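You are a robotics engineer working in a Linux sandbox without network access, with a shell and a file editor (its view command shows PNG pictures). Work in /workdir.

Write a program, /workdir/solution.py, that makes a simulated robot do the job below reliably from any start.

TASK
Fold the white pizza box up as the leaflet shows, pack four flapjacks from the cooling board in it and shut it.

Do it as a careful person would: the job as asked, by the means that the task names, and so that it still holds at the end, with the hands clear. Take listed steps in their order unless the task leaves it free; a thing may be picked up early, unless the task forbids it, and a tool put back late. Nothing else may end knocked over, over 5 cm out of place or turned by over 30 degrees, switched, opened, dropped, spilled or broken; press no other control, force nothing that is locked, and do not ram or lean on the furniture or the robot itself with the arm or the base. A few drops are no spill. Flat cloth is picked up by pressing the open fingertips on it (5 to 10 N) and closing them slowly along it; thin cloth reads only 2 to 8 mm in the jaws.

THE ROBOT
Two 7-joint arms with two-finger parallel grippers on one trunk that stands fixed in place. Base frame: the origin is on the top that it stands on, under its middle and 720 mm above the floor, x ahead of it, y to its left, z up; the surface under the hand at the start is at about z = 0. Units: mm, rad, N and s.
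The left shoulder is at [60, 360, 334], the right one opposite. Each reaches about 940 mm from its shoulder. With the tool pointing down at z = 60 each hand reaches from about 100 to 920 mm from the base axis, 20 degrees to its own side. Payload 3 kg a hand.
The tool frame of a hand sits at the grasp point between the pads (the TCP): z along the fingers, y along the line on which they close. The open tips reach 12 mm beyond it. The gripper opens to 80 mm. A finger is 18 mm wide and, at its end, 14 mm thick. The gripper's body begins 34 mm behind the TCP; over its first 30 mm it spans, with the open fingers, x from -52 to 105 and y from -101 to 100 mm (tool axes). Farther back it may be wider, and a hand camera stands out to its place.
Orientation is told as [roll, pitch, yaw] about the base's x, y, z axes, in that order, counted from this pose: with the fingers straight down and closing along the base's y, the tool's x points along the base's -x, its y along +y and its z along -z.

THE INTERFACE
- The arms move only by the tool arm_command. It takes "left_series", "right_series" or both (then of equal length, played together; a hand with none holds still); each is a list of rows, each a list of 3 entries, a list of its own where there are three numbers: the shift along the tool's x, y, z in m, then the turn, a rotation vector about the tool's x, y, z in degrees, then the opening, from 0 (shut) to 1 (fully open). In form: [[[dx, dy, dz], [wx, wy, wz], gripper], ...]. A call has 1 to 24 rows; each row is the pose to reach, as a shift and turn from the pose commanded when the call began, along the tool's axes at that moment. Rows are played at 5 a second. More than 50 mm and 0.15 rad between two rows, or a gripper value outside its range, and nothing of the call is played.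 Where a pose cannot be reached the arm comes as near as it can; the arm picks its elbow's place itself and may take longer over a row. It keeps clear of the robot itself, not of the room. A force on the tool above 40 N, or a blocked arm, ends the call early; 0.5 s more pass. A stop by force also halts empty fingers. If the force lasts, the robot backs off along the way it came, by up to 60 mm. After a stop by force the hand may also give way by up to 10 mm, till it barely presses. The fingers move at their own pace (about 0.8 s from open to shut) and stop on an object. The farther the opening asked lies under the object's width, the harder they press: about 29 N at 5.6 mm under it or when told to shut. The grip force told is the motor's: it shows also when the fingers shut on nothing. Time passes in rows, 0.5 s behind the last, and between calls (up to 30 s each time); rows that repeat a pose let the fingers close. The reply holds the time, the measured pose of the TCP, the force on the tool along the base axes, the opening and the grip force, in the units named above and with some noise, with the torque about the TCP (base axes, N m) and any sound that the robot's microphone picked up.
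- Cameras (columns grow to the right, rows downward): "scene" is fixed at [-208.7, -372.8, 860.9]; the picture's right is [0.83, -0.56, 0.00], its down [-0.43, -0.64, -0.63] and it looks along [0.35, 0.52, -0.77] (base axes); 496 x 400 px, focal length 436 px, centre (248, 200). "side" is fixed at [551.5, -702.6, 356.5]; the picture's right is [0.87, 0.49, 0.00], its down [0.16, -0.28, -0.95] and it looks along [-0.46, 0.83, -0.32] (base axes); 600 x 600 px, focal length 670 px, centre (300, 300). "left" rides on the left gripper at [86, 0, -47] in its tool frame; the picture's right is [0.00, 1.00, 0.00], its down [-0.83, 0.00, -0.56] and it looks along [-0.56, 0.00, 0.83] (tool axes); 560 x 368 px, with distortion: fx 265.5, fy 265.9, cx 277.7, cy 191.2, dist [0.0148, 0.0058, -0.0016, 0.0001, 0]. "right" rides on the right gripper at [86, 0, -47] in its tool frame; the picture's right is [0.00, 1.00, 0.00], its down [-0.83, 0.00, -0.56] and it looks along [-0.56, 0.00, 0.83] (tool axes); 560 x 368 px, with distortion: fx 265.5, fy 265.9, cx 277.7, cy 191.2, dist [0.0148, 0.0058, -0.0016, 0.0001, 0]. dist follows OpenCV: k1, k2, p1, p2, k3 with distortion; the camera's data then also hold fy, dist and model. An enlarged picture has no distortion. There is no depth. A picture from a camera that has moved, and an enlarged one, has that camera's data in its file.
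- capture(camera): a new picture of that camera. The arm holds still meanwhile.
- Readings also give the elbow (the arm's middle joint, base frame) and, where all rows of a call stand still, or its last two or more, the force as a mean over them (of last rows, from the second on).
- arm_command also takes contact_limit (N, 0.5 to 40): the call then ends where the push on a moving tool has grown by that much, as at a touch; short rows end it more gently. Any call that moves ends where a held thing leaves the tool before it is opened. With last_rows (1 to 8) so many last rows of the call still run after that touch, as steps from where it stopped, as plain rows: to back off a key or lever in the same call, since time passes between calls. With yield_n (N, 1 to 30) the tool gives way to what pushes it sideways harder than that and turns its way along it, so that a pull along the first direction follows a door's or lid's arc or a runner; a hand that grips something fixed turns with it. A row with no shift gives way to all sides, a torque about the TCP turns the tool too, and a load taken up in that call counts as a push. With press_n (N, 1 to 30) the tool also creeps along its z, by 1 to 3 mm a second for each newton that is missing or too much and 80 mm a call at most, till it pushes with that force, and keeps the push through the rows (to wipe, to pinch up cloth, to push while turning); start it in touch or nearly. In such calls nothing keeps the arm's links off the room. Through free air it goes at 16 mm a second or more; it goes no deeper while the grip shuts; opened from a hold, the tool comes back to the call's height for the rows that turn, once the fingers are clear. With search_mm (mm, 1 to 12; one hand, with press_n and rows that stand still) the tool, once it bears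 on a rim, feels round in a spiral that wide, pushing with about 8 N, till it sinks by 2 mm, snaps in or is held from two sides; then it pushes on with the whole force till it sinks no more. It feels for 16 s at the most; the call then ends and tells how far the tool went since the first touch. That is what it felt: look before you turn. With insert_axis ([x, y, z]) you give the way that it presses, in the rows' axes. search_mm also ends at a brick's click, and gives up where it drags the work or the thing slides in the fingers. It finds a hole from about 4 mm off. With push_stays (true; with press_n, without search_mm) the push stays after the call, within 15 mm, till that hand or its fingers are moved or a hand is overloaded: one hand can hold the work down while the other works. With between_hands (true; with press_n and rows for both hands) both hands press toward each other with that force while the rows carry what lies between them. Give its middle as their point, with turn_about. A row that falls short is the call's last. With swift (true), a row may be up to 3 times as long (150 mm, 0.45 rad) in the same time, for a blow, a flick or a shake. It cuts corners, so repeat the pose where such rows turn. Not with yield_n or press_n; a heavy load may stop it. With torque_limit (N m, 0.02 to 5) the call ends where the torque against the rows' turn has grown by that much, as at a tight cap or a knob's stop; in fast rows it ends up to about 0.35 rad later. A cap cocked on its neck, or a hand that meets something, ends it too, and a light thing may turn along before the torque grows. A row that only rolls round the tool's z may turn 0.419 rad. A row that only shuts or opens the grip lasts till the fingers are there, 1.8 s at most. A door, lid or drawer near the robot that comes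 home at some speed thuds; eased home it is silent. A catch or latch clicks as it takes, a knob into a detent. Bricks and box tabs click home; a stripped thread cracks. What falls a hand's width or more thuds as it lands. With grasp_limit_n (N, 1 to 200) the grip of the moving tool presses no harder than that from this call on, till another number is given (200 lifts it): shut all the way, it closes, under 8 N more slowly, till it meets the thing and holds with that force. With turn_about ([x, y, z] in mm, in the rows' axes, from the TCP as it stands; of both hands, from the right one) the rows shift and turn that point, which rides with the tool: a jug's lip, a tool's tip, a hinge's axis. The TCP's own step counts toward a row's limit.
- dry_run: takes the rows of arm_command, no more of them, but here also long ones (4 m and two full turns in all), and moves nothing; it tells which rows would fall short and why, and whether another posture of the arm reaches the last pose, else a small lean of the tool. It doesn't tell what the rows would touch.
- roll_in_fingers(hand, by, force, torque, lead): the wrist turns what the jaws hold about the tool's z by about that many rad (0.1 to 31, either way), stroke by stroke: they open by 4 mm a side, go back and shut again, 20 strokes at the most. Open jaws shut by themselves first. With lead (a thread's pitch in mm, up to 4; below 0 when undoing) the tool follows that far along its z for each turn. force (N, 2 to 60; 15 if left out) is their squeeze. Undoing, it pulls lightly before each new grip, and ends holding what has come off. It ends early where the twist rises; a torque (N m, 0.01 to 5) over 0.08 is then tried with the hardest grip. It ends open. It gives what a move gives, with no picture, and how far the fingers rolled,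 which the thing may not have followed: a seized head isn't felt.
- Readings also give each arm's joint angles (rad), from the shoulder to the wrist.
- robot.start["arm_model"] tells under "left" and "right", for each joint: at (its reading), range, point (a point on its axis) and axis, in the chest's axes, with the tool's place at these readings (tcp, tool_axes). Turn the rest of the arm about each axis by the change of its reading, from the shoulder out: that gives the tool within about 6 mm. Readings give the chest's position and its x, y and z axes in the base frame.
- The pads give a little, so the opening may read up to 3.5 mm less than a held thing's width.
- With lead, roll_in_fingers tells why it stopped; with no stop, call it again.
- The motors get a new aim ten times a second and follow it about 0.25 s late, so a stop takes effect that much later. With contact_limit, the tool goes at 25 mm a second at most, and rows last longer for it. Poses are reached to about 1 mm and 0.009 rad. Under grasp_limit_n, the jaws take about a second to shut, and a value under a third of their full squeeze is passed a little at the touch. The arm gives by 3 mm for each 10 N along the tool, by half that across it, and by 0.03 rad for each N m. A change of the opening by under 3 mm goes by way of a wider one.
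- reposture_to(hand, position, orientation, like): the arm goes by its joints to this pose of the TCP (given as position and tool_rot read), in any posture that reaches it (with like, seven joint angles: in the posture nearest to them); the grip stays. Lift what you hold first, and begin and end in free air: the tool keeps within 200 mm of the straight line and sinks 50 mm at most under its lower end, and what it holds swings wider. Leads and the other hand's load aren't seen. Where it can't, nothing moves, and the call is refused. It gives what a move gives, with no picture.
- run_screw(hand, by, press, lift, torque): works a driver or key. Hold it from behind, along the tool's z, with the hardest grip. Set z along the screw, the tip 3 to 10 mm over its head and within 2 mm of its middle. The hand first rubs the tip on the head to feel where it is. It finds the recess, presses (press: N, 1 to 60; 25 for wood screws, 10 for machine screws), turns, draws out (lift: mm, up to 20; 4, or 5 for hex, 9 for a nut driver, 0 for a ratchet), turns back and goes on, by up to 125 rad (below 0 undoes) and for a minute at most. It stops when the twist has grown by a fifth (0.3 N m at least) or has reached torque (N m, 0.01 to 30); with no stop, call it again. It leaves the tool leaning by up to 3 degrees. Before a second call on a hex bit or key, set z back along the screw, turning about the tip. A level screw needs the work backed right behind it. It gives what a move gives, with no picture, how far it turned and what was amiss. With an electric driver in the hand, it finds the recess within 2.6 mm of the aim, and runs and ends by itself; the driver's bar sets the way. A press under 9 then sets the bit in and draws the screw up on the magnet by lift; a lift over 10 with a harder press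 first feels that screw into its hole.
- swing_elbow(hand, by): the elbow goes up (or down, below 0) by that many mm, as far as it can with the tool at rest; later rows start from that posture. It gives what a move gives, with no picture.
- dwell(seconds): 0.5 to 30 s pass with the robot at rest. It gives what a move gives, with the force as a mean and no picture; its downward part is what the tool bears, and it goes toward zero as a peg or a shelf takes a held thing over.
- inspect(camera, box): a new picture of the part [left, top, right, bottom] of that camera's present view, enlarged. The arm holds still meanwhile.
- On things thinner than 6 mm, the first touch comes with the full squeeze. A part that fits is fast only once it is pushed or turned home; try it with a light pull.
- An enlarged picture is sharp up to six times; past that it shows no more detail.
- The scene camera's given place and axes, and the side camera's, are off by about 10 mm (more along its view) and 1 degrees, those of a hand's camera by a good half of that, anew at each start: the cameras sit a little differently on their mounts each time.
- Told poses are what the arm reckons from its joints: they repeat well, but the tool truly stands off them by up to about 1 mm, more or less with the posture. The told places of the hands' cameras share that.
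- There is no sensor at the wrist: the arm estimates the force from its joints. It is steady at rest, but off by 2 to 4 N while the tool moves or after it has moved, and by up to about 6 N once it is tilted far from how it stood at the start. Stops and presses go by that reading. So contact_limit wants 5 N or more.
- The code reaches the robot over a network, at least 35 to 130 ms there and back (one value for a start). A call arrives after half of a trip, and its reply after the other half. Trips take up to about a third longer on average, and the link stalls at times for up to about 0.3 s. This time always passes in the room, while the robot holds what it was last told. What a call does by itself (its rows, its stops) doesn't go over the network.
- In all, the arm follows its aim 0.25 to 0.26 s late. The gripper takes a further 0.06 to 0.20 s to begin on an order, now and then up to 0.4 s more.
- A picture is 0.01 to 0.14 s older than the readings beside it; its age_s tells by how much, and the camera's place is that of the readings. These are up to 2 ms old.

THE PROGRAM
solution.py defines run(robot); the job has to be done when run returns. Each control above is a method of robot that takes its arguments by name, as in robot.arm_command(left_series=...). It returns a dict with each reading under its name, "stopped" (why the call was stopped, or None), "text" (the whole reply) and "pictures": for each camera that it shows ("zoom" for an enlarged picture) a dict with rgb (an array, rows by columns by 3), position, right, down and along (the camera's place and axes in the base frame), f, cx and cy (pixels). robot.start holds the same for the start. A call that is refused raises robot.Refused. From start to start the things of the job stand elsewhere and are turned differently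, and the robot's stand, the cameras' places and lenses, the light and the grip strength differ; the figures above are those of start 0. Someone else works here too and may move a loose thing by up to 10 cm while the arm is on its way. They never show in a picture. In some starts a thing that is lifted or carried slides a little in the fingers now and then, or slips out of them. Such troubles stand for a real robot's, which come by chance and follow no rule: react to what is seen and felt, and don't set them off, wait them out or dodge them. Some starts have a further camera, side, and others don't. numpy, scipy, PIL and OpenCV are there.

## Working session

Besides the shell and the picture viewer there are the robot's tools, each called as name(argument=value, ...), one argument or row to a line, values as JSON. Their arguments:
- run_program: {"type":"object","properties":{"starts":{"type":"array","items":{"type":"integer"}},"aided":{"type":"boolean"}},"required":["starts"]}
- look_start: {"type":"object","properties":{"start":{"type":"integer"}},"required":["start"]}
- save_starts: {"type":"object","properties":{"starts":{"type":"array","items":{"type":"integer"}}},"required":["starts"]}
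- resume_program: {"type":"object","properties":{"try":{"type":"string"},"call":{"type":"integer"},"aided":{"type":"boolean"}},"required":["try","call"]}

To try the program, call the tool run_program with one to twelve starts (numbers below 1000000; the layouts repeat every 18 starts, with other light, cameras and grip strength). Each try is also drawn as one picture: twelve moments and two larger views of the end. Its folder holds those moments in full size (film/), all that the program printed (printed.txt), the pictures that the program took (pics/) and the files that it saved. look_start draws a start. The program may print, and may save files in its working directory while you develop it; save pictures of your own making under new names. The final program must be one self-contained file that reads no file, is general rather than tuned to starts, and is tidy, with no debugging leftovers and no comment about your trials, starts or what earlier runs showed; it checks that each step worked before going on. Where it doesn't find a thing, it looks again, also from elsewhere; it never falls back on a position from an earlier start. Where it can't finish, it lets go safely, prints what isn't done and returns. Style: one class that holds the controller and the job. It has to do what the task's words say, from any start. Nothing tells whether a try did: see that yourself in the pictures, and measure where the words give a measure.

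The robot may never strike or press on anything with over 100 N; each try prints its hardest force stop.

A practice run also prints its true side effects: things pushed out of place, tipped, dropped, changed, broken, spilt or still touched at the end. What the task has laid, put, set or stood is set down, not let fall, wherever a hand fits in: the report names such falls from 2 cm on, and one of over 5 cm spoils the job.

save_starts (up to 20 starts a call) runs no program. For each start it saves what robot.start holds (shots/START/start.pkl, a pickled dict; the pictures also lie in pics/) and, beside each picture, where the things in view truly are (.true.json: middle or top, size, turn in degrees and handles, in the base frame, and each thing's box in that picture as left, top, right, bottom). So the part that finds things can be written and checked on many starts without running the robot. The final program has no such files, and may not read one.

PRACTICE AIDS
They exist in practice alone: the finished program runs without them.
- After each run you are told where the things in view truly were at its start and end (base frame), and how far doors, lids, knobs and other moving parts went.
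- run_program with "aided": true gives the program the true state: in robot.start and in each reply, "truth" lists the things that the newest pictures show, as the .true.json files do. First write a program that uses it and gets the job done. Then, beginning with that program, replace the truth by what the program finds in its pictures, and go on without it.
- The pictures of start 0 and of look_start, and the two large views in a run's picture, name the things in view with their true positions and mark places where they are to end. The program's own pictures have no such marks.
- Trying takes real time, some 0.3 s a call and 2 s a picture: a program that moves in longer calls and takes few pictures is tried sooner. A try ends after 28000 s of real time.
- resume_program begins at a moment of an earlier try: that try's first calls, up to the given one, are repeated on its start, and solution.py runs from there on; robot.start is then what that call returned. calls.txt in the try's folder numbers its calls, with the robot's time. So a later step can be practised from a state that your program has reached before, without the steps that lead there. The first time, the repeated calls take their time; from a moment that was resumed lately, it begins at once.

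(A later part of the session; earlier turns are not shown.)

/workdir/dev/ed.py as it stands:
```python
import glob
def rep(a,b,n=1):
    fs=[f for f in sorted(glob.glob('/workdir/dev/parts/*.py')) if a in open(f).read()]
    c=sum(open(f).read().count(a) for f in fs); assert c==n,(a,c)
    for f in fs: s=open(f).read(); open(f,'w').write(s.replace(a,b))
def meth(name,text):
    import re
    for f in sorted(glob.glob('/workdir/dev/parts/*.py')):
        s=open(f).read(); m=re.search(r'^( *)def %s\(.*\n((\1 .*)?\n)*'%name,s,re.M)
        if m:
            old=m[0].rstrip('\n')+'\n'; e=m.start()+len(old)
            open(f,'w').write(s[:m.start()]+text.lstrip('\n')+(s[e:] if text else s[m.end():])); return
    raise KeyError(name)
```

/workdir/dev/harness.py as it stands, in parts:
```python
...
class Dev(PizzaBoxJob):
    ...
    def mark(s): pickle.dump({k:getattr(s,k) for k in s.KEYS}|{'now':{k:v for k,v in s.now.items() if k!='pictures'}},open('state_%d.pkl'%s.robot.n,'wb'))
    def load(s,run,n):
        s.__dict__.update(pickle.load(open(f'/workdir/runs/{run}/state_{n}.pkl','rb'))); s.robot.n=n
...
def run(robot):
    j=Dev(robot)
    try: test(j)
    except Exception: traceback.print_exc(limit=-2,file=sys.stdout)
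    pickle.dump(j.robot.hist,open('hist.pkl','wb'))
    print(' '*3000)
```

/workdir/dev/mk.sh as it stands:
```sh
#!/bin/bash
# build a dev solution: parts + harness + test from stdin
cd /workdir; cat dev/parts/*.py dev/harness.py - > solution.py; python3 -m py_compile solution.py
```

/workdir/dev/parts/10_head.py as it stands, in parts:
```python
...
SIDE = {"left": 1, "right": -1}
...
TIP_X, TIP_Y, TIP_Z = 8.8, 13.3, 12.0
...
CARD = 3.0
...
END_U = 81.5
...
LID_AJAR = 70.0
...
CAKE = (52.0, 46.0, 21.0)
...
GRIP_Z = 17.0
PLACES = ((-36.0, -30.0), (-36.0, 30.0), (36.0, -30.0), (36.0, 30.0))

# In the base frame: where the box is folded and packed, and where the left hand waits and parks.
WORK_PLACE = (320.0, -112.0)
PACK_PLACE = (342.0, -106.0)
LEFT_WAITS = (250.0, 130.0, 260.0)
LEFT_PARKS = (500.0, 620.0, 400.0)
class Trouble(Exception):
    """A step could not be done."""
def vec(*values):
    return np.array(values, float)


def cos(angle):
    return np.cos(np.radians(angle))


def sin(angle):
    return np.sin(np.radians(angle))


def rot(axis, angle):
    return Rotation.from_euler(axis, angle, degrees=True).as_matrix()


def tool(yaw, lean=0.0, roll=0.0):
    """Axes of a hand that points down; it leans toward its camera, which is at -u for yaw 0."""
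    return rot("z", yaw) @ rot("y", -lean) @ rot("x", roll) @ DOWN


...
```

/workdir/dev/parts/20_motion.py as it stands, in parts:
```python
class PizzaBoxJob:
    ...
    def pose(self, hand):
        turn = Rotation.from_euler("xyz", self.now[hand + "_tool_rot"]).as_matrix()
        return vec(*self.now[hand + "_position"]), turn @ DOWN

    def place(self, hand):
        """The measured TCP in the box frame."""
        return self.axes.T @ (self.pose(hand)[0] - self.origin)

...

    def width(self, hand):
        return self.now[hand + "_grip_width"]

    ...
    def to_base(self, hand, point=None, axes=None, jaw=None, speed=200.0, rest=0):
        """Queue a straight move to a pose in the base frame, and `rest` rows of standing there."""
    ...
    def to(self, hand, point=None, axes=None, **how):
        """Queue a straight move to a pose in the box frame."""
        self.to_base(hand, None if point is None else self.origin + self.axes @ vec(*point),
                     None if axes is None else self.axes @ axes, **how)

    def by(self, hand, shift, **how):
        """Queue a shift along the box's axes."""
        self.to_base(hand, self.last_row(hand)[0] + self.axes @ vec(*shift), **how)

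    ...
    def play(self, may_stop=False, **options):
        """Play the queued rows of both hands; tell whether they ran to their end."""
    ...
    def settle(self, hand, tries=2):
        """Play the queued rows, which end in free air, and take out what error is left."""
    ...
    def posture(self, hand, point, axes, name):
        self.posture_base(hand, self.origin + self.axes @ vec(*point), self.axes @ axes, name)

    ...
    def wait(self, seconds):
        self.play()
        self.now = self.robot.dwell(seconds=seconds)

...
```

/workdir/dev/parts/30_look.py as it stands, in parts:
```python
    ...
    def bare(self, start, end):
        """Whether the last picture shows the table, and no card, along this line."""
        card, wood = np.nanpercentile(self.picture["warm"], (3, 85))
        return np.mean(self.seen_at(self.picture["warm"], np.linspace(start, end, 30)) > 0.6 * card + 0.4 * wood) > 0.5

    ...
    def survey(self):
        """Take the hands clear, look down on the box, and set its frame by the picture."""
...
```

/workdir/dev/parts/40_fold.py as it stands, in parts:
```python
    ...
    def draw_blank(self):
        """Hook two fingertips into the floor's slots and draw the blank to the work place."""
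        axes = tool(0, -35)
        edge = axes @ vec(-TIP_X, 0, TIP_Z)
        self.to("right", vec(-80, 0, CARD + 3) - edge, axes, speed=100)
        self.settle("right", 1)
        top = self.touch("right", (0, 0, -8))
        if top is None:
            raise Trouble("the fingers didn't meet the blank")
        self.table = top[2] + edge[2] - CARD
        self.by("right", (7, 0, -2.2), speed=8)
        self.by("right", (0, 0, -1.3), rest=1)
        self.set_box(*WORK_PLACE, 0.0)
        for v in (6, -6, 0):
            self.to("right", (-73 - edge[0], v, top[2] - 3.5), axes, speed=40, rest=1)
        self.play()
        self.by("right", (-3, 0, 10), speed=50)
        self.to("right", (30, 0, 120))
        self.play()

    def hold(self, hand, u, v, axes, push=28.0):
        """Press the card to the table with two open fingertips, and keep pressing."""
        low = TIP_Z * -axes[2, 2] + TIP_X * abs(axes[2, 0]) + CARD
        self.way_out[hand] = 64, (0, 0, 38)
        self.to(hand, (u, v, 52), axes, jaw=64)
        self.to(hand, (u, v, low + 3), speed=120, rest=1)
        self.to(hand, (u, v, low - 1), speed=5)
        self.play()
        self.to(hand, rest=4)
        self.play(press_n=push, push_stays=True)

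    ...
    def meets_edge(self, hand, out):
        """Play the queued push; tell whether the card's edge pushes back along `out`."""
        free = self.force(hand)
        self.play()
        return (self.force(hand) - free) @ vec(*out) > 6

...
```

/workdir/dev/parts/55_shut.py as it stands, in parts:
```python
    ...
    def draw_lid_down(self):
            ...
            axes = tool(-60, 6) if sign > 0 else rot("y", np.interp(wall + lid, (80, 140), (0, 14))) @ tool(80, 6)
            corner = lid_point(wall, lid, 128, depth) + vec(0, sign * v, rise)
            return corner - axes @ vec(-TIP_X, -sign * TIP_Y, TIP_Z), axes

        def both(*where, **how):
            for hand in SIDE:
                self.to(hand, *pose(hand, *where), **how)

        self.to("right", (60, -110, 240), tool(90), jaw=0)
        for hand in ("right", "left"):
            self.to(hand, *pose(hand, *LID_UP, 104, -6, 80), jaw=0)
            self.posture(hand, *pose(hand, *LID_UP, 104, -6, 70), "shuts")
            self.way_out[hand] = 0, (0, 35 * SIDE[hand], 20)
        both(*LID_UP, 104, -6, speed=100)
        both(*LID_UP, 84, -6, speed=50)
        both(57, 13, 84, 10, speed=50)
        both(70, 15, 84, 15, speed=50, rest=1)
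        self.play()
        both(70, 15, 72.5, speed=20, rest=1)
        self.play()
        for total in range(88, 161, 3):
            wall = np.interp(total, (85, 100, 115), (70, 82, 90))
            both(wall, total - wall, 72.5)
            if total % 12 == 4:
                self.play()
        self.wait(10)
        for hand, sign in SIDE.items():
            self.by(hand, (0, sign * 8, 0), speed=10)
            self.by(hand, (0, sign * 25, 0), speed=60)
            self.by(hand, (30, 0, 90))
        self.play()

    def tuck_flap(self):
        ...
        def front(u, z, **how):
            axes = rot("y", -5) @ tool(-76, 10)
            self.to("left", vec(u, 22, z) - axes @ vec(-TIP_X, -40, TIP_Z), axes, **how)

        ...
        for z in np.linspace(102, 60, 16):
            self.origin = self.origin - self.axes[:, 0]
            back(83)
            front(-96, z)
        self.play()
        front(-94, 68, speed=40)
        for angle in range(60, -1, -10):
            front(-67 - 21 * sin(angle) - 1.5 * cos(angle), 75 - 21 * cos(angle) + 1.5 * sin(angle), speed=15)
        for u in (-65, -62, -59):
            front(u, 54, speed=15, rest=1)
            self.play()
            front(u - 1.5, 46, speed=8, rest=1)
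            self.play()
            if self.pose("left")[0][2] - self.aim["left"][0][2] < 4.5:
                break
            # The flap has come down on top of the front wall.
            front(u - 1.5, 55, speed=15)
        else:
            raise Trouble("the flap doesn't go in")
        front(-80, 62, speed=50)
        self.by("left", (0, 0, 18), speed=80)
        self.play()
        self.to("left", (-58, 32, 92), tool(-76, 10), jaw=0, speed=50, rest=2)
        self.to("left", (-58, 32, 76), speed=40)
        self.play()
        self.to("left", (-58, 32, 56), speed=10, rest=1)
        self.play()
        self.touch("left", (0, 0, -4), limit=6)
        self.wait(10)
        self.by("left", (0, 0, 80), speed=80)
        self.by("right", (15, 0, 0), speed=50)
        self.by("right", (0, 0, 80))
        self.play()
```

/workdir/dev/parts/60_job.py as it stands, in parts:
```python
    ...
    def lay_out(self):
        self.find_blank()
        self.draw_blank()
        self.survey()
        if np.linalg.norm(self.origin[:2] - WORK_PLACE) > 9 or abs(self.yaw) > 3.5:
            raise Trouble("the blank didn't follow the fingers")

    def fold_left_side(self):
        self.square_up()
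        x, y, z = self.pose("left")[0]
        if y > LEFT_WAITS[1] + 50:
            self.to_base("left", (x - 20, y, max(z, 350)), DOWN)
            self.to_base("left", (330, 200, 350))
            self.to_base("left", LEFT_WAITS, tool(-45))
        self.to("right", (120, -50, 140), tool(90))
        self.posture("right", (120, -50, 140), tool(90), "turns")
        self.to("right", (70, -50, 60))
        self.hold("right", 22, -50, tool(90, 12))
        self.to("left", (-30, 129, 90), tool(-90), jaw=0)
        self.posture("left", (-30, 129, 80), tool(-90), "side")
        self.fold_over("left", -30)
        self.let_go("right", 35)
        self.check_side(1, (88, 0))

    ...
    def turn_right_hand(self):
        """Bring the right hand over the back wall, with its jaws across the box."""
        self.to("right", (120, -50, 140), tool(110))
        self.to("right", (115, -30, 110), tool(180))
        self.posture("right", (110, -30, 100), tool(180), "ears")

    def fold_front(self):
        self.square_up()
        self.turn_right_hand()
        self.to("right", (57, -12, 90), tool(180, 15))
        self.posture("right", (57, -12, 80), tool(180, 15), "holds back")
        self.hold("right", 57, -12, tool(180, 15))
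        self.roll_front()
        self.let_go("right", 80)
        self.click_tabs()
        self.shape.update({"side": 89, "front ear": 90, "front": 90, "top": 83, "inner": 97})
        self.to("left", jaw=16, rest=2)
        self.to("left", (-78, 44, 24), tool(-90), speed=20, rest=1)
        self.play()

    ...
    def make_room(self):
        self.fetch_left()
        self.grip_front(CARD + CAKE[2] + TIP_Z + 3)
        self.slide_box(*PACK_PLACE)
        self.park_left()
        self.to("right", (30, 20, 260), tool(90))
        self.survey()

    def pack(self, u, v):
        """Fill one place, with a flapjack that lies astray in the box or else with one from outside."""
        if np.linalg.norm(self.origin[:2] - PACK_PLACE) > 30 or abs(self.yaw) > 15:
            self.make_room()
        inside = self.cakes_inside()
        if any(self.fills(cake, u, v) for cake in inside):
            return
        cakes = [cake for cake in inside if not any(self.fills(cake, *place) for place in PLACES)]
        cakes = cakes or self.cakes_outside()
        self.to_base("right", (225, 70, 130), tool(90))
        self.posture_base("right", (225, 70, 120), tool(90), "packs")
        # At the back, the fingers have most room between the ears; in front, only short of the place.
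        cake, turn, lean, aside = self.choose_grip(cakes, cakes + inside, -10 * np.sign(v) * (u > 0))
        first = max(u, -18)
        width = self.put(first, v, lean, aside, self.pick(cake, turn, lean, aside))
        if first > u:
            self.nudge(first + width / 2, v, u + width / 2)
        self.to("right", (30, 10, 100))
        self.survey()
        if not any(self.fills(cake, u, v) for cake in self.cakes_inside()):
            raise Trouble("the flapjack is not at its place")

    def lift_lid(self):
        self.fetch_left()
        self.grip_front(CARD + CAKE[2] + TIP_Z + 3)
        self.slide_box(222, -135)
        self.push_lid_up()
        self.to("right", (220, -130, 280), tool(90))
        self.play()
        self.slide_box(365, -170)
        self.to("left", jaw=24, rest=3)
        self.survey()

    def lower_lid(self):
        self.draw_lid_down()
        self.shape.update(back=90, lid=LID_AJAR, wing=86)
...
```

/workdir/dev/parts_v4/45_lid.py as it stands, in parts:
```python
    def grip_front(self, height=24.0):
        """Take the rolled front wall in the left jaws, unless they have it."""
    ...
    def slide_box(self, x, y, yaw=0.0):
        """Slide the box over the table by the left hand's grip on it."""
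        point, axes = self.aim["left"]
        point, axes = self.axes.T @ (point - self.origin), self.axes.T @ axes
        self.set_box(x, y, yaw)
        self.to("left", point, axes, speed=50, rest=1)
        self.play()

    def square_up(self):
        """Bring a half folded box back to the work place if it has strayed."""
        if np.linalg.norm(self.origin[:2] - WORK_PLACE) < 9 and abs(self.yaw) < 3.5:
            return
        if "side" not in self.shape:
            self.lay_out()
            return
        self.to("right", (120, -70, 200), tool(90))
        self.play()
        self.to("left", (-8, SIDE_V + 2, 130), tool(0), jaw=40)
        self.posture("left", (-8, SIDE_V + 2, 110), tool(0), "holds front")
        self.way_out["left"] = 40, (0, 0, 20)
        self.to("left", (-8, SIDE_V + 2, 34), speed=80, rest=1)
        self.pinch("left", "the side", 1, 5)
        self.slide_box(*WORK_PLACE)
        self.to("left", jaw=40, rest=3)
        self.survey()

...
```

```bash
cd /workdir/dev; cat > /tmp/e.py <<'E'
from ed import *
rep("self.to(hand, (u, v, low - 1), speed=5)","self.to(hand, (u, v, low - 1 - push / 8), speed=8)")
rep('''        self.by("right", (0, 0, -1.3), rest=1)''','''        self.by("right", (0, 0, -0.6), rest=1)''')
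rep("top[2] - 3.5)","top[2] - 2.8)")
meth('roll_front','''
    def finger_back(self, u, z, v=44.0, jaw=0.0, **how):
        """Queue a move of the left hand, told by the back of the fingertip that is nearer to the lid."""
        axes = tool(-90)
        self.to("left", vec(u, v, z + self.table) - axes @ vec(0, jaw / 2 + TIP_Y, TIP_Z), axes, jaw=jaw, **how)

    def raise_front(self):
        """Crease the wall top, raise the front wall, and lay the inner wall level over the floor."""
        self.way_out["left"] = 0, (-10, 0, 5)
        self.finger_back(-END_U - 85, 3, 0, speed=100, rest=1)
        self.finger_back(-END_U - 84, 0.6, 0, speed=5)
        self.settle("left", 1)
        self.finger_back(-END_U - 74, 0.6, 0, speed=12)
        if self.meets_edge("left", (-1, 0, 0)):
            hinge = self.place("left")[0] + TIP_Y + 42
            for angle in range(0, 66, 5):
                arm = np.interp(angle, (0, 20), (37.5, 39.5))
                self.finger_back(hinge - arm * cos(angle), 0.5 + (arm - 1) * sin(angle), 0)
            self.to("left", rest=3)
            self.play()
            self.finger_back(-END_U - 66, 42, 0, speed=40)
            self.finger_back(-END_U - 86, 34, 0, speed=60)
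        elif not self.again:
            raise Trouble("the finger missed the inner wall's edge")
        self.finger_back(-END_U - 86, 6, 0, rest=1)
        self.finger_back(-END_U - 72, 6, 0, speed=25)
        self.play()
        for angle in range(15, 91, 5):
            late = max(0, angle - 60) / 30
            self.finger_back(-END_U - 73 * cos(angle), 75 * sin(angle) - 9, 44 * late, 34 * late)
        self.play()
        self.way_out["left"] = 80, (0, 0, 20)
        for angle in range(10, 91, 10):
            u, _, z = vec(-END_U, 0, 39.5) + rot("y", angle) @ vec(-1.5, 0, np.interp(angle, (60, 90), (36, 44)))
            self.finger_back(u, z, jaw=np.interp(angle, (30, 90), (34, 46)), speed=25)
        self.play()

    def catch_front(self):
        """Stand up a front wall that has unrolled, and bring the other finger over its inner wall."""
        self.way_out["left"] = 80, (0, 0, 20)
        for pad, z in ((-128, 90), (-128, 22), (-100, 26), (-84, 30), (-84, 38.5)):
            self.finger_back(pad + 80 + TIP_Y, z, jaw=80, speed=60, rest=1)
        self.finger_back(-37.5, 38.5, jaw=33.5, speed=25)
        self.play()

    def roll_front(self, caught):
        """Push the inner wall down and toward the front wall, low by its tabs, and end with both in the jaws."""
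        for part in ((10, 20), (30, 40), (50, 60)):
            for angle in part:
                pad, _, z = vec(-75.5, 0, 39.3) + rot("y", angle) @ vec(np.interp(angle, (0, 60), (25, 33)), 0, 1.5)
                behind = -84 if caught else np.interp(angle, (0, 25, 55), (-97, -90, -83.5))
                self.finger_back(pad + TIP_Y, z, jaw=pad - behind, speed=15)
            self.play()
        for pad, z, jaw in ((-55, 5, 28.5), (-62, 5, 21), (-66, 5, 16.5), (-72, 6, 10)):
            self.finger_back(pad + TIP_Y, z, jaw=jaw, speed=9)
            self.play()
        for _ in range(3):
            self.to("left", jaw=0, rest=4)
            self.play()
            if self.width("left") <= 12:
                return
            # The tabs have wedged on the floor; eased, the wall top springs up and frees them.
            self.to("left", jaw=self.width("left") + 3.5, rest=3)
        raise Trouble("the inner wall doesn't roll in")
''')
rep('''        self.square_up()
        self.turn_right_hand()
        self.to("right", (57''','''        self.square_up()
        unrolled = self.again and self.bare((-142, -50, 0), (-142, 50, 0))
        self.turn_right_hand()
        self.to("right", (57''')
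rep('''        self.roll_front()
''','''        self.finger_back(-END_U - 55, 150, 70, speed=250)
        self.finger_back(-END_U - 86, 60, 0)
        self.posture("left", (-END_U - 86 - TIP_Y, 0, 60), tool(-90), "rolls")
        if unrolled:
            self.by("left", (0, 0, 45))
            self.catch_front()
        else:
            self.raise_front()
        self.roll_front(unrolled)
''')
rep('''    def width(self''','''    def lag(self, hand):
        """How far the tool has stayed above the place that it was sent to."""
        return self.pose(hand)[0][2] - self.aim[hand][0][2]

    def width(self''')
rep('''        both(70, 15, 72.5, speed=20, rest=1)
        self.play()
        for total in range(88, 161, 3):
            wall = np.interp(total, (85, 100, 115), (70, 82, 90))
            both(wall, total - wall, 72.5)
            if total % 12 == 4:
                self.play()
        self.wait(10)
''','''        both(70, 15, 72, speed=20, rest=1)
        self.play()
        for total in range(88, 125, 3):
            wall = np.interp(total, (85, 100, 115), (70, 82, 90))
            both(wall, total - wall, 72)
            if total % 12 == 4:
                self.play()
        for v in (70.5, 69):
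            both(90, 34, v, speed=40, rest=3)
            for lid in range(36, 59, 2):
                both(90, lid, v)
            self.play()
            if max(map(self.lag, SIDE)) < 3:
                break
        else:
            raise Trouble("a wing comes down on the side")
        for lid in np.linspace(61, LID_AJAR, 4):
            both(90, lid, 72.5)
        self.wait(10)
''')
rep("self.way_out[hand] = 0, (0, 35 * SIDE[hand], 20)","self.way_out[hand] = 0, (20, 50 * SIDE[hand], 100)")
rep('''        self.to("right", (60, -110, 240), tool(90), jaw=0)
        for hand in''','''        self.to("right", (60, -110, 240), tool(90), jaw=0)
        self.play()
        self.to_base("left", (290, 10, 260))
        for hand in''')
rep('''        for u in (-65, -62, -59):
            front(u, 54, speed=15, rest=1)
            self.play()
            front(u - 1.5, 46, speed=8, rest=1)
            self.play()
            if self.pose("left")[0][2] - self.aim["left"][0][2] < 4.5:
                break
            # The flap has come down on top of the front wall.
            front(u - 1.5, 55, speed=15)
''','''        for u in (-66.5, -64, -61.5):
            front(u, 54, speed=15, rest=1)
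            self.play()
            front(u - 0.5, 49, speed=8)
            front(-71, 45, speed=8, rest=1)
            self.play()
            if self.lag("left") < 4.5:
                break
            # The flap has come down on top of the front wall.
            front(-71, 55, speed=15)
''')
rep('''        self.to("left", (-58, 32, 92), tool(-76, 10), jaw=0, speed=50, rest=2)
        self.to("left", (-58, 32, 76), speed=40)
        self.play()
''','''        self.way_out["left"] = 0, (0, 0, 70)
        self.to("left", (-58, 32, 92), tool(-76, 10), jaw=0, speed=50, rest=2)
        self.to("left", (-58, 32, 76), speed=40)
        self.play()
        if self.lag("left") > 3:
            raise Trouble("the flap has come out again")
''')
rep('''        self.slide_box(365, -170)
        self.to("left", jaw=24, rest=3)
        self.survey()

    def lower_lid(self):
''','''        self.set_to_shut()

    def set_to_shut(self):
        self.grip_front(OVER_CAKES)
        self.slide_box(*SHUT_PLACE)
        self.to("left", jaw=24, rest=3)
        self.survey()

    def lower_lid(self):
        if self.strayed(SHUT_PLACE, 15, 6):
            self.set_to_shut()
''')
rep("self.grip_front(CARD + CAKE[2] + TIP_Z + 3)","self.grip_front(OVER_CAKES)",2)
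rep("PLACES = (","OVER_CAKES = CARD + CAKE[2] + TIP_Z + 3\nPLACES = (")
rep("LEFT_WAITS = (","SHUT_PLACE = (365.0, -170.0)\nLEFT_WAITS = (")
rep("is folded and packed, and","is folded, packed and shut, and")
rep('''    def square_up(self''','''    def strayed(self, place, distance, turn):
        return np.linalg.norm(self.origin[:2] - place) > distance or abs(self.yaw) > turn

    def square_up(self''')
rep("if np.linalg.norm(self.origin[:2] - WORK_PLACE) < 9 and abs(self.yaw) < 3.5:","if not self.strayed(WORK_PLACE, 9, 3.5):")
rep("if np.linalg.norm(self.origin[:2] - WORK_PLACE) > 9 or abs(self.yaw) > 3.5:","if self.strayed(WORK_PLACE, 9, 3.5):")
rep("if np.linalg.norm(self.origin[:2] - PACK_PLACE) > 30 or abs(self.yaw) > 15:","if self.strayed(PACK_PLACE, 30, 15):")
E
PYTHONPATH=. python3 /tmp/e.py; grep STEP ../runs/087_start25/printed.txt | tail -1; ./mk.sh <<'E'
def test(j): j.run(); j.mark()
E
python3 fake.py 1 3 2>&1 | cut -c1-120 | sed -n '/STEP 4/,/STEP 5/p;/STEP 15/,$p';  ./mk.sh <<'E'
def test(j): j.load('087_start25',295); j.run(15); j.mark()
E
```

```text
STEP 15 lower the lid with its wings inside after call 295
STEP 4 roll the front wall and click its tabs after call 84
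 271 raise_front 717 l  arms 10 left_nub right_l5c | world 35 left_hand w_bracket | j4 0.49   [ 1.21  0.26  0.02  2.55 -
 275 raise_front 722 l  arms 14 left_hand right_bbox | world 37 left_hand w_bracket | j4 0.49   [ 1.15  0.35  0.01  2.49
 276 roll_front 739 l  arms 13 left_hand right_bbox | world 72 left_hand w_bracket | j4 0.55   [ 1.15  0.39  0.    2.48 
 278 roll_front 739 l  arms 11 left_hand right_bbox | world 66 left_hand w_table | j4 0.56   [ 1.15  0.42  0.    2.47 -0
 279 roll_front 739 l  arms 10 left_hand right_bbox | world 56 left_hand w_table | j4 0.57   [ 1.15  0.44  0.    2.46 -0
 281 roll_front 742 l  arms 9 left_hand right_bbox | world 50 left_hand w_table | j4 0.58   [ 1.15  0.47  0.    2.45 -0.
 282 roll_front 742 l  arms 9 left_hand right_bbox | world 50 left_hand w_table | j4 0.58   [ 1.15  0.46  0.    2.46 -0.
 282 roll_front 742 l  arms 9 left_hand right_bbox | world 50 left_hand w_table | j4 0.58   [ 1.16  0.46  0.    2.46 -0.
 283 roll_front 742 l  arms 10 left_hand right_bbox | world 50 left_hand w_table | j4 0.57   [ 1.16  0.46  0.    2.47 -0
 285 roll_front 745 l  arms 10 left_hand right_bbox | world 51 left_hand w_table | j4 0.57   [ 1.16  0.46  0.    2.47 -0
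 287 roll_front 745 l  arms 10 left_hand right_bbox | world 51 left_hand w_table | j4 0.57   [ 1.16  0.46  0.    2.47 -0
 290 roll_front 745 l  arms 10 left_hand right_bbox | world 51 left_hand w_table | j4 0.57   [ 1.16  0.46  0.    2.47 -0
roll the front wall and click its tabs: the inner wall doesn't roll in
 291 back_off 1366 r  arms 10 left_hand right_bbox | world 41 right_hand w_table | j4 0.57   [-0.63  0.86  1.    2.46 -1
 293 back_off 1366 l  arms 10 left_hand right_bbox | world 51 left_hand w_table | j4 0.57   [ 1.16  0.46  0.    2.47 -0.
 294 back_off 1366 r  arms 8 left_hand right_bbox | world 50 right_hand w_table | j4 0.53   [-0.73  0.8   1.13  2.5  -0.
 295 back_off 1366 l  arms 8 left_hand right_bbox | world 61 left_hand w_table | j4 0.55   [ 1.16  0.4   0.    2.48 -0.0
 298 survey 537 l  arms 11 left_hand right_bbox | world 68 left_hand w_bracket | j4 0.11   [ 0.94 -0.73 -0.07  2.93 -0.0
 333 catch_front 730 l  arms 2 left_hand right_hand | world 46 left_hand w_bracket | j4 0.51   [ 1.14  0.41 -0.02  2.45 
 336 catch_front 730 l  arms -6 left_hand right_hand | world 75 left_hand w_table | j4 0.56   [ 1.17  0.37 -0.02  2.48  
 337 roll_front 739 l  arms 13 left_hand right_bbox | world 76 left_hand w_table | j4 0.56   [ 1.17  0.39 -0.02  2.47  0
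 338 roll_front 739 l  arms 11 left_hand right_bbox | world 66 left_hand w_table | j4 0.57   [ 1.17  0.42 -0.02  2.47  0
 340 roll_front 739 l  arms 10 left_hand right_bbox | world 56 left_hand w_table | j4 0.57   [ 1.17  0.44 -0.01  2.46  0
 341 roll_front 742 l  arms 9 left_hand right_bbox | world 50 left_hand w_table | j4 0.58   [ 1.17  0.47 -0.01  2.45  0.
 342 roll_front 742 l  arms 9 left_hand right_bbox | world 50 left_hand w_table | j4 0.58   [ 1.18  0.46 -0.01  2.46  0.
 343 roll_front 742 l  arms 9 left_hand right_bbox | world 50 left_hand w_table | j4 0.58   [ 1.18  0.46 -0.01  2.46  0.
 344 roll_front 742 l  arms 10 left_hand right_bbox | world 51 left_hand w_table | j4 0.57   [ 1.19  0.46 -0.01  2.47  0
 346 roll_front 745 l  arms 10 left_hand right_bbox | world 51 left_hand w_table | j4 0.57   [ 1.19  0.46 -0.01  2.47  0
 348 roll_front 745 l  arms 10 left_hand right_bbox | world 51 left_hand w_table | j4 0.57   [ 1.19  0.46 -0.01  2.47  0
 350 roll_front 745 l  arms 10 left_hand right_bbox | world 51 left_hand w_table | j4 0.57   [ 1.19  0.46 -0.01  2.47  0
roll the front wall and click its tabs: the inner wall doesn't roll in
 352 back_off 1366 r  arms 10 left_hand right_bbox | world 41 right_hand w_table | j4 0.57   [-0.63  0.86  1.    2.46 -1
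 354 back_off 1366 l  arms 10 left_hand right_bbox | world 51 left_hand w_table | j4 0.57   [ 1.19  0.46 -0.01  2.47  0.
 355 back_off 1366 r  arms 8 left_hand right_bbox | world 50 right_hand w_table | j4 0.53   [-0.73  0.8   1.13  2.5  -0.
 356 back_off 1366 l  arms 8 left_hand right_bbox | world 61 left_hand w_table | j4 0.55   [ 1.19  0.4  -0.02  2.48  0.0
 358 survey 537 l  arms 11 left_hand right_bbox | world 68 left_hand w_bracket | j4 0.11   [ 0.97 -0.73 -0.09  2.92 -0.0
 394 catch_front 730 l  arms 2 left_hand right_hand | world 46 left_hand w_bracket | j4 0.51   [ 1.14  0.41 -0.02  2.45 
 396 catch_front 730 l  arms -6 left_hand right_hand | world 75 left_hand w_table | j4 0.56   [ 1.17  0.37 -0.02  2.48  
 398 roll_front 739 l  arms 13 left_hand right_bbox | world 76 left_hand w_table | j4 0.56   [ 1.17  0.39 -0.02  2.47  0
 399 roll_front 739 l  arms 11 left_hand right_bbox | world 66 left_hand w_table | j4 0.57   [ 1.17  0.42 -0.02  2.47  0
 400 roll_front 739 l  arms 10 left_hand right_bbox | world 56 left_hand w_table | j4 0.57   [ 1.17  0.44 -0.01  2.46  0
 402 roll_front 742 l  arms 9 left_hand right_bbox | world 50 left_hand w_table | j4 0.58   [ 1.17  0.47 -0.01  2.45  0.
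 403 roll_front 742 l  arms 9 left_hand right_bbox | world 50 left_hand w_table | j4 0.58   [ 1.18  0.46 -0.01  2.46  0.
 404 roll_front 742 l  arms 9 left_hand right_bbox | world 50 left_hand w_table | j4 0.58   [ 1.18  0.46 -0.01  2.46  0.
 405 roll_front 742 l  arms 10 left_hand right_bbox | world 51 left_hand w_table | j4 0.57   [ 1.19  0.46 -0.01  2.47  0
 406 roll_front 745 l  arms 10 left_hand right_bbox | world 51 left_hand w_table | j4 0.57   [ 1.19  0.46 -0.01  2.47  0
 409 roll_front 745 l  arms 10 left_hand right_bbox | world 51 left_hand w_table | j4 0.57   [ 1.19  0.46 -0.01  2.47  0
 411 roll_front 745 l  arms 10 left_hand right_bbox | world 51 left_hand w_table | j4 0.57   [ 1.19  0.46 -0.01  2.47  0
roll the front wall and click its tabs: the inner wall doesn't roll in
 413 back_off 1366 r  arms 10 left_hand right_bbox | world 41 right_hand w_table | j4 0.57   [-0.63  0.86  1.    2.46 -1
 414 back_off 1366 l  arms 10 left_hand right_bbox | world 51 left_hand w_table | j4 0.57   [ 1.19  0.46 -0.01  2.47  0.
 416 back_off 1366 r  arms 8 left_hand right_bbox | world 50 right_hand w_table | j4 0.53   [-0.73  0.8   1.13  2.5  -0.
 417 back_off 1366 l  arms 8 left_hand right_bbox | world 61 left_hand w_table | j4 0.55   [ 1.19  0.4  -0.02  2.48  0.0
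 419 survey 537 l  arms 11 left_hand right_bbox | world 68 left_hand w_bracket | j4 0.11   [ 0.97 -0.73 -0.09  2.92 -0.0
 455 catch_front 730 l  arms 2 left_hand right_hand | world 46 left_hand w_bracket | j4 0.51   [ 1.14  0.41 -0.02  2.45 
 457 catch_front 730 l  arms -6 left_hand right_hand | world 75 left_hand w_table | j4 0.56   [ 1.17  0.37 -0.02  2.48  
 458 roll_front 739 l  arms 13 left_hand right_bbox | world 76 left_hand w_table | j4 0.56   [ 1.17  0.39 -0.02  2.47  0
 460 roll_front 739 l  arms 11 left_hand right_bbox | world 66 left_hand w_table | j4 0.57   [ 1.17  0.42 -0.02  2.47  0
 461 roll_front 739 l  arms 10 left_hand right_bbox | world 56 left_hand w_table | j4 0.57   [ 1.17  0.44 -0.01  2.46  0
 462 roll_front 742 l  arms 9 left_hand right_bbox | world 50 left_hand w_table | j4 0.58   [ 1.17  0.47 -0.01  2.45  0.
 463 roll_front 742 l  arms 9 left_hand right_bbox | world 50 left_hand w_table | j4 0.58   [ 1.18  0.46 -0.01  2.46  0.
 464 roll_front 742 l  arms 9 left_hand right_bbox | world 50 left_hand w_table | j4 0.58   [ 1.18  0.46 -0.01  2.46  0.
 465 roll_front 742 l  arms 10 left_hand right_bbox | world 51 left_hand w_table | j4 0.57   [ 1.19  0.46 -0.01  2.47  0
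 467 roll_front 745 l  arms 10 left_hand right_bbox | world 51 left_hand w_table | j4 0.57   [ 1.19  0.46 -0.01  2.47  0
 469 roll_front 745 l  arms 10 left_hand right_bbox | world 51 left_hand w_table | j4 0.57   [ 1.19  0.46 -0.01  2.47  0
 472 roll_front 745 l  arms 10 left_hand right_bbox | world 51 left_hand w_table | j4 0.57   [ 1.19  0.46 -0.01  2.47  0
roll the front wall and click its tabs: the inner wall doesn't roll in
 473 back_off 1366 r  arms 10 left_hand right_bbox | world 41 right_hand w_table | j4 0.57   [-0.63  0.86  1.    2.46 -1
 475 back_off 1366 l  arms 10 left_hand right_bbox | world 51 left_hand w_table | j4 0.57   [ 1.19  0.46 -0.01  2.47  0.
 476 back_off 1366 r  arms 8 left_hand right_bbox | world 50 right_hand w_table | j4 0.53   [-0.73  0.8   1.13  2.5  -0.
 477 back_off 1366 l  arms 8 left_hand right_bbox | world 61 left_hand w_table | j4 0.55   [ 1.19  0.4  -0.02  2.48  0.0
Not done: roll the front wall and click its tabs; stand the lid up; turn the right wing in; turn the left wing in; turn 
time 477
```

```bash
cd /workdir/dev; ls; wc -l parts/*; cat parts/10_head.py parts/20_motion.py
```

```text
base.py
brief.sh
cake.py
chk.py
clr.py
ed.py
fake.py
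harness.py
hj.py
inhand.py
kin.py
last.sh
log.sh
looks.py
mk.sh
mont.py
mounts.pkl
parts
parts_v1
parts_v2
parts_v3
parts_v4
rep.py
s.py
scan.py
see.py
selfc.py
state_199.pkl
state_209.pkl
state_236.pkl
state_269.pkl
state_277.pkl
state_281.pkl
sum.sh
vis.py
  105 parts/10_head.py
  219 parts/15_see.py
  154 parts/20_motion.py
   99 parts/30_look.py
  196 parts/40_fold.py
  129 parts/45_lid.py
  107 parts/50_pack.py
  129 parts/55_shut.py
  250 parts/60_job.py
 1388 total
"""Fold a pizza box from its blank, pack four flapjacks in it and shut it.

Box frame: the origin is on the table under the middle of the box's floor,
u points to the lid, v to the left and z up. Lengths are in mm, angles in degrees.
"""
import re
from contextlib import suppress
from itertools import product

import cv2
import numpy as np
from scipy.ndimage import correlate1d, map_coordinates
from scipy.optimize import least_squares
from scipy.spatial.transform import Rotation

OTHER = {"left": "right", "right": "left"}
SIDE = {"left": 1, "right": -1}
DOWN = np.diag([-1.0, 1.0, -1.0])

# A fingertip: half its width, its thickness, and its reach beyond the TCP.
TIP_X, TIP_Y, TIP_Z = 8.8, 13.3, 12.0

# The card.
CARD = 3.0
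WALL = 38.0
SIDE_V = 76.0
END_U = 81.5
EAR_U = 78.5
BACK = 38.5
LID = 153.0
WING_V = 72.0
TUCK = 29.0

# Angles of the back wall and the lid: as they spring back, while the wings are folded, and for packing.
LID_UP = (45.0, 11.0)
LID_BACK = (50.0, 19.0)
LID_OPEN = (22.0, 12.0)
LID_AJAR = 70.0

# A flapjack, the cooling board's height, how high above its foot a flapjack is gripped, and where each one goes.
CAKE = (52.0, 46.0, 21.0)
BOARD = 8.0
GRIP_Z = 17.0
OVER_CAKES = CARD + CAKE[2] + TIP_Z + 3
PLACES = ((-36.0, -30.0), (-36.0, 30.0), (36.0, -30.0), (36.0, 30.0))

# In the base frame: where the box is folded, packed and shut, and where the left hand waits and parks.
WORK_PLACE = (320.0, -112.0)
PACK_PLACE = (342.0, -106.0)
SHUT_PLACE = (365.0, -170.0)
LEFT_WAITS = (250.0, 130.0, 260.0)
LEFT_PARKS = (500.0, 620.0, 400.0)


class Trouble(Exception):
    """A step could not be done."""


def vec(*values):
    return np.array(values, float)


def cos(angle):
    return np.cos(np.radians(angle))


def sin(angle):
    return np.sin(np.radians(angle))


def rot(axis, angle):
    return Rotation.from_euler(axis, angle, degrees=True).as_matrix()


def tool(yaw, lean=0.0, roll=0.0):
    """Axes of a hand that points down; it leans toward its camera, which is at -u for yaw 0."""
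    return rot("z", yaw) @ rot("y", -lean) @ rot("x", roll) @ DOWN


def lid_point(wall, lid, height, depth=0.0):
    """A point `height` up the lid and `depth` inside it, for these angles of the back wall and the lid."""
    return vec(END_U + BACK * cos(wall) + height * cos(wall + lid) - depth * sin(wall + lid), 0,
               CARD / 2 + BACK * sin(wall) + height * sin(wall + lid) + depth * cos(wall + lid))


POSTURE = {
    "left side": (1.0, 0.2, 0.0, 2.7, 0.0, 0.2, -0.6),
    "right holds side": (-0.1, 0.3, 0.4, 2.6, -2.2, -0.2, 0.8),
    "left holds side": (0.6, 0.4, 0.4, 2.5, 0.1, 0.1, -0.8),
    "left holds front": (1.7, 0.4, -0.4, 2.4, -0.1, 0.3, 1.4),
    "right ears": (-1.1, 0.8, 1.2, 2.6, -1.3, 0.8, -1.9),
    "right holds back": (-0.7, 0.8, 1.1, 2.4, -1.0, 0.8, -1.9),
    "left parks": (1.8, 0.2, -2.35, 2.1, 0.15, 1.2, -0.65),
    "right packs": (0.0, 0.5, 1.0, 2.4, -1.0, 0.6, 0.2),
    "left returns": (0.0, -0.2, -0.5, 2.1, -0.1, 1.2, -0.5),
    "right clicks": (0.0, 0.1, 0.4, 2.8, -2.4, -0.2, 1.3),
    "right turns": (-0.5, 0.5, 0.8, 2.6, -1.3, 0.4, -0.5),
    "right wings": (-1.3, 0.6, 1.7, 2.4, -0.7, 1.0, -0.8),
    "right shuts": (-1.2, 0.5, 1.4, 2.4, -0.6, 0.6, -0.8),
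    "left shuts": (0.6, 0.4, 0.1, 2.0, -0.2, 0.6, -0.2),
    "right looks": (-0.8, 0.2, 1.65, 2.5, -0.5, 1.05, -0.35),
    "left rolls": (1.3, 0.3, 0.0, 2.5, 0.0, 0.4, -0.2),
}


class PizzaBoxJob:
    def __init__(self, robot):
        self.robot = robot
        self.now = robot.start
        self.aim = {hand: self.pose(hand) for hand in SIDE}
        self.jaw = {hand: min(80.0, self.now[hand + "_grip_width"]) for hand in SIDE}
        self.rows = {hand: [] for hand in SIDE}
        self.way_out = {}
        self.again = False
        self.mount = np.zeros(6)
        self.picture = None
        self.table = 0.0
        self.shape = {}
        self.clicks = 0
        self.set_box(*WORK_PLACE, 0.0)

    # ---- moving ----

    def set_box(self, x, y, yaw):
        self.origin, self.yaw, self.axes = vec(x, y, 0), yaw, rot("z", yaw)

    def pose(self, hand):
        turn = Rotation.from_euler("xyz", self.now[hand + "_tool_rot"]).as_matrix()
        return vec(*self.now[hand + "_position"]), turn @ DOWN

    def place(self, hand):
        """The measured TCP in the box frame."""
        return self.axes.T @ (self.pose(hand)[0] - self.origin)

    def force(self, hand):
        """The force on the tool in the box frame."""
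        return self.axes.T @ vec(*self.now.get(hand + "_mean force", self.now[hand + "_ft_force"]))

    def lag(self, hand):
        """How far the tool has stayed above the place that it was sent to."""
        return self.pose(hand)[0][2] - self.aim[hand][0][2]

    def width(self, hand):
        return self.now[hand + "_grip_width"]

    def last_row(self, hand):
        return self.rows[hand][-1] if self.rows[hand] else (*self.aim[hand], self.jaw[hand])

    def to_base(self, hand, point=None, axes=None, jaw=None, speed=200.0, rest=0):
        """Queue a straight move to a pose in the base frame, and `rest` rows of standing there."""
        start, start_axes, start_jaw = self.last_row(hand)
        shift = np.zeros(3) if point is None else vec(*point) - start
        turn = np.zeros(3) if axes is None else Rotation.from_matrix(start_axes.T @ axes).as_rotvec()
        opening = 0.0 if jaw is None else jaw - start_jaw
        count = max(1, int(np.ceil(max(np.linalg.norm(shift) * 5 / speed, np.linalg.norm(turn) / 0.145))))
        for row in range(1, count + rest + 1):
            part = min(1.0, row / count)
            self.rows[hand].append((start + part * shift, start_axes @ Rotation.from_rotvec(part * turn).as_matrix(),
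                                    start_jaw + part * opening))

    def to(self, hand, point=None, axes=None, **how):
        """Queue a straight move to a pose in the box frame."""
        self.to_base(hand, None if point is None else self.origin + self.axes @ vec(*point),
                     None if axes is None else self.axes @ axes, **how)

    def by(self, hand, shift, **how):
        """Queue a shift along the box's axes."""
        self.to_base(hand, self.last_row(hand)[0] + self.axes @ vec(*shift), **how)

    def series(self, hand, rows):
        start, start_axes = self.aim[hand]
        return [[(start_axes.T @ (point - start) / 1000).tolist(),
                 Rotation.from_matrix(start_axes.T @ axes).as_rotvec(degrees=True).tolist(),
                 float(np.clip(jaw / 80, 0, 1))] for point, axes, jaw in rows]

    def play(self, may_stop=False, **options):
        """Play the queued rows of both hands; tell whether they ran to their end."""
        count = max(map(len, self.rows.values()))
        queued = {hand: rows + rows[-1:] * (count - len(rows)) for hand, rows in self.rows.items() if rows}
        self.rows = {hand: [] for hand in SIDE}
        done = 0
        while done < count:
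            parts = {hand: rows[done:done + 24] for hand, rows in queued.items()}
            self.now = self.robot.arm_command(
                **{hand + "_series": self.series(hand, part) for hand, part in parts.items()}, **options)
            self.clicks += "".join(re.findall("heard:.*", self.now["text"])).count("click")
            stop = self.now["stopped"] or ("out of reach" in self.now["text"] and "out of reach")
            for hand, part in parts.items():
                self.aim[hand] = self.pose(hand) if stop or "press_n" in options else part[-1][:2]
                self.jaw[hand] = part[-1][2]
            if stop and may_stop and "passed its limit" not in self.now["text"]:
                return False
            parted = re.search(r"row (\d+) .*held thing left", self.now["text"])
            if parted:
                # Card that parts from one finger while it is being folded is no reason to stop.
                done += int(parted.group(1))
                for hand, rows in queued.items():
                    self.to_base(hand, *rows[done - 1])
                    self.rows[hand] += rows[done:]
                return self.play(**options)
            if stop:
                raise Trouble(f"the {' and '.join(parts)} hand was held up: {stop}")
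            done += 24
        return True

    def reaches(self, hand, points, axes):
        """Whether the arm could take the tool through these points of the base frame."""
        rows = self.series(hand, [(vec(*point), axes, self.jaw[hand]) for point in points])
        return "fall short" not in self.robot.dry_run(**{hand + "_series": rows})["text"]

    def settle(self, hand, tries=2):
        """Play the queued rows, which end in free air, and take out what error is left."""
        point, axes, _ = self.last_row(hand)
        self.play()
        for _ in range(tries):
            at, at_axes = self.pose(hand)
            if np.abs(at - point).max() < 0.4 and Rotation.from_matrix(at_axes.T @ axes).magnitude() < 0.01:
                break
            self.aim[hand] = at, at_axes
            self.to_base(hand, point, axes, rest=1)
            self.play()

    def posture(self, hand, point, axes, name):
        self.posture_base(hand, self.origin + self.axes @ vec(*point), self.axes @ axes, name)

    def posture_base(self, hand, point, axes, name):
        """Play the queued rows, then go by the joints to a pose, in the named posture of the arm."""
        self.play()
        point = vec(*point)
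        self.now = self.robot.reposture_to(hand=hand, position=point.tolist(), like=list(POSTURE[f"{hand} {name}"]),
                                           orientation=Rotation.from_matrix(axes @ DOWN).as_euler("xyz").tolist())
        self.aim[hand] = self.pose(hand) if self.now["stopped"] else (point, axes)
        if self.now["stopped"]:
            raise Trouble(f"the {hand} arm was held up: {self.now['stopped']}")

    def touch(self, hand, shift, speed=4.0, limit=5.0):
        """Feel along `shift`; give the place of the TCP at the touch, or None."""
        start, axes = self.aim[hand]
        self.by(hand, shift, speed=speed)
        if self.play(may_stop=True, contact_limit=limit):
            return None
        way = self.axes @ vec(*shift) / np.linalg.norm(shift)
        self.aim[hand] = start + way * ((self.pose(hand)[0] - start) @ way), axes
        return self.place(hand)

    def wait(self, seconds):
        self.play()
        self.now = self.robot.dwell(seconds=seconds)

    def pinch(self, hand, what, least, most, **options):
        """Shut the jaws, and make sure that they hold something of that width."""
        self.play()
        self.to(hand, jaw=0)
        self.play(**options)
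        self.check_grip(hand, what, least, most)

    def check_grip(self, hand, what, least, most):
        if not least <= self.width(hand) <= most:
            raise Trouble(f"the {hand} hand doesn't hold {what}: its jaws read {self.width(hand)} mm")
```

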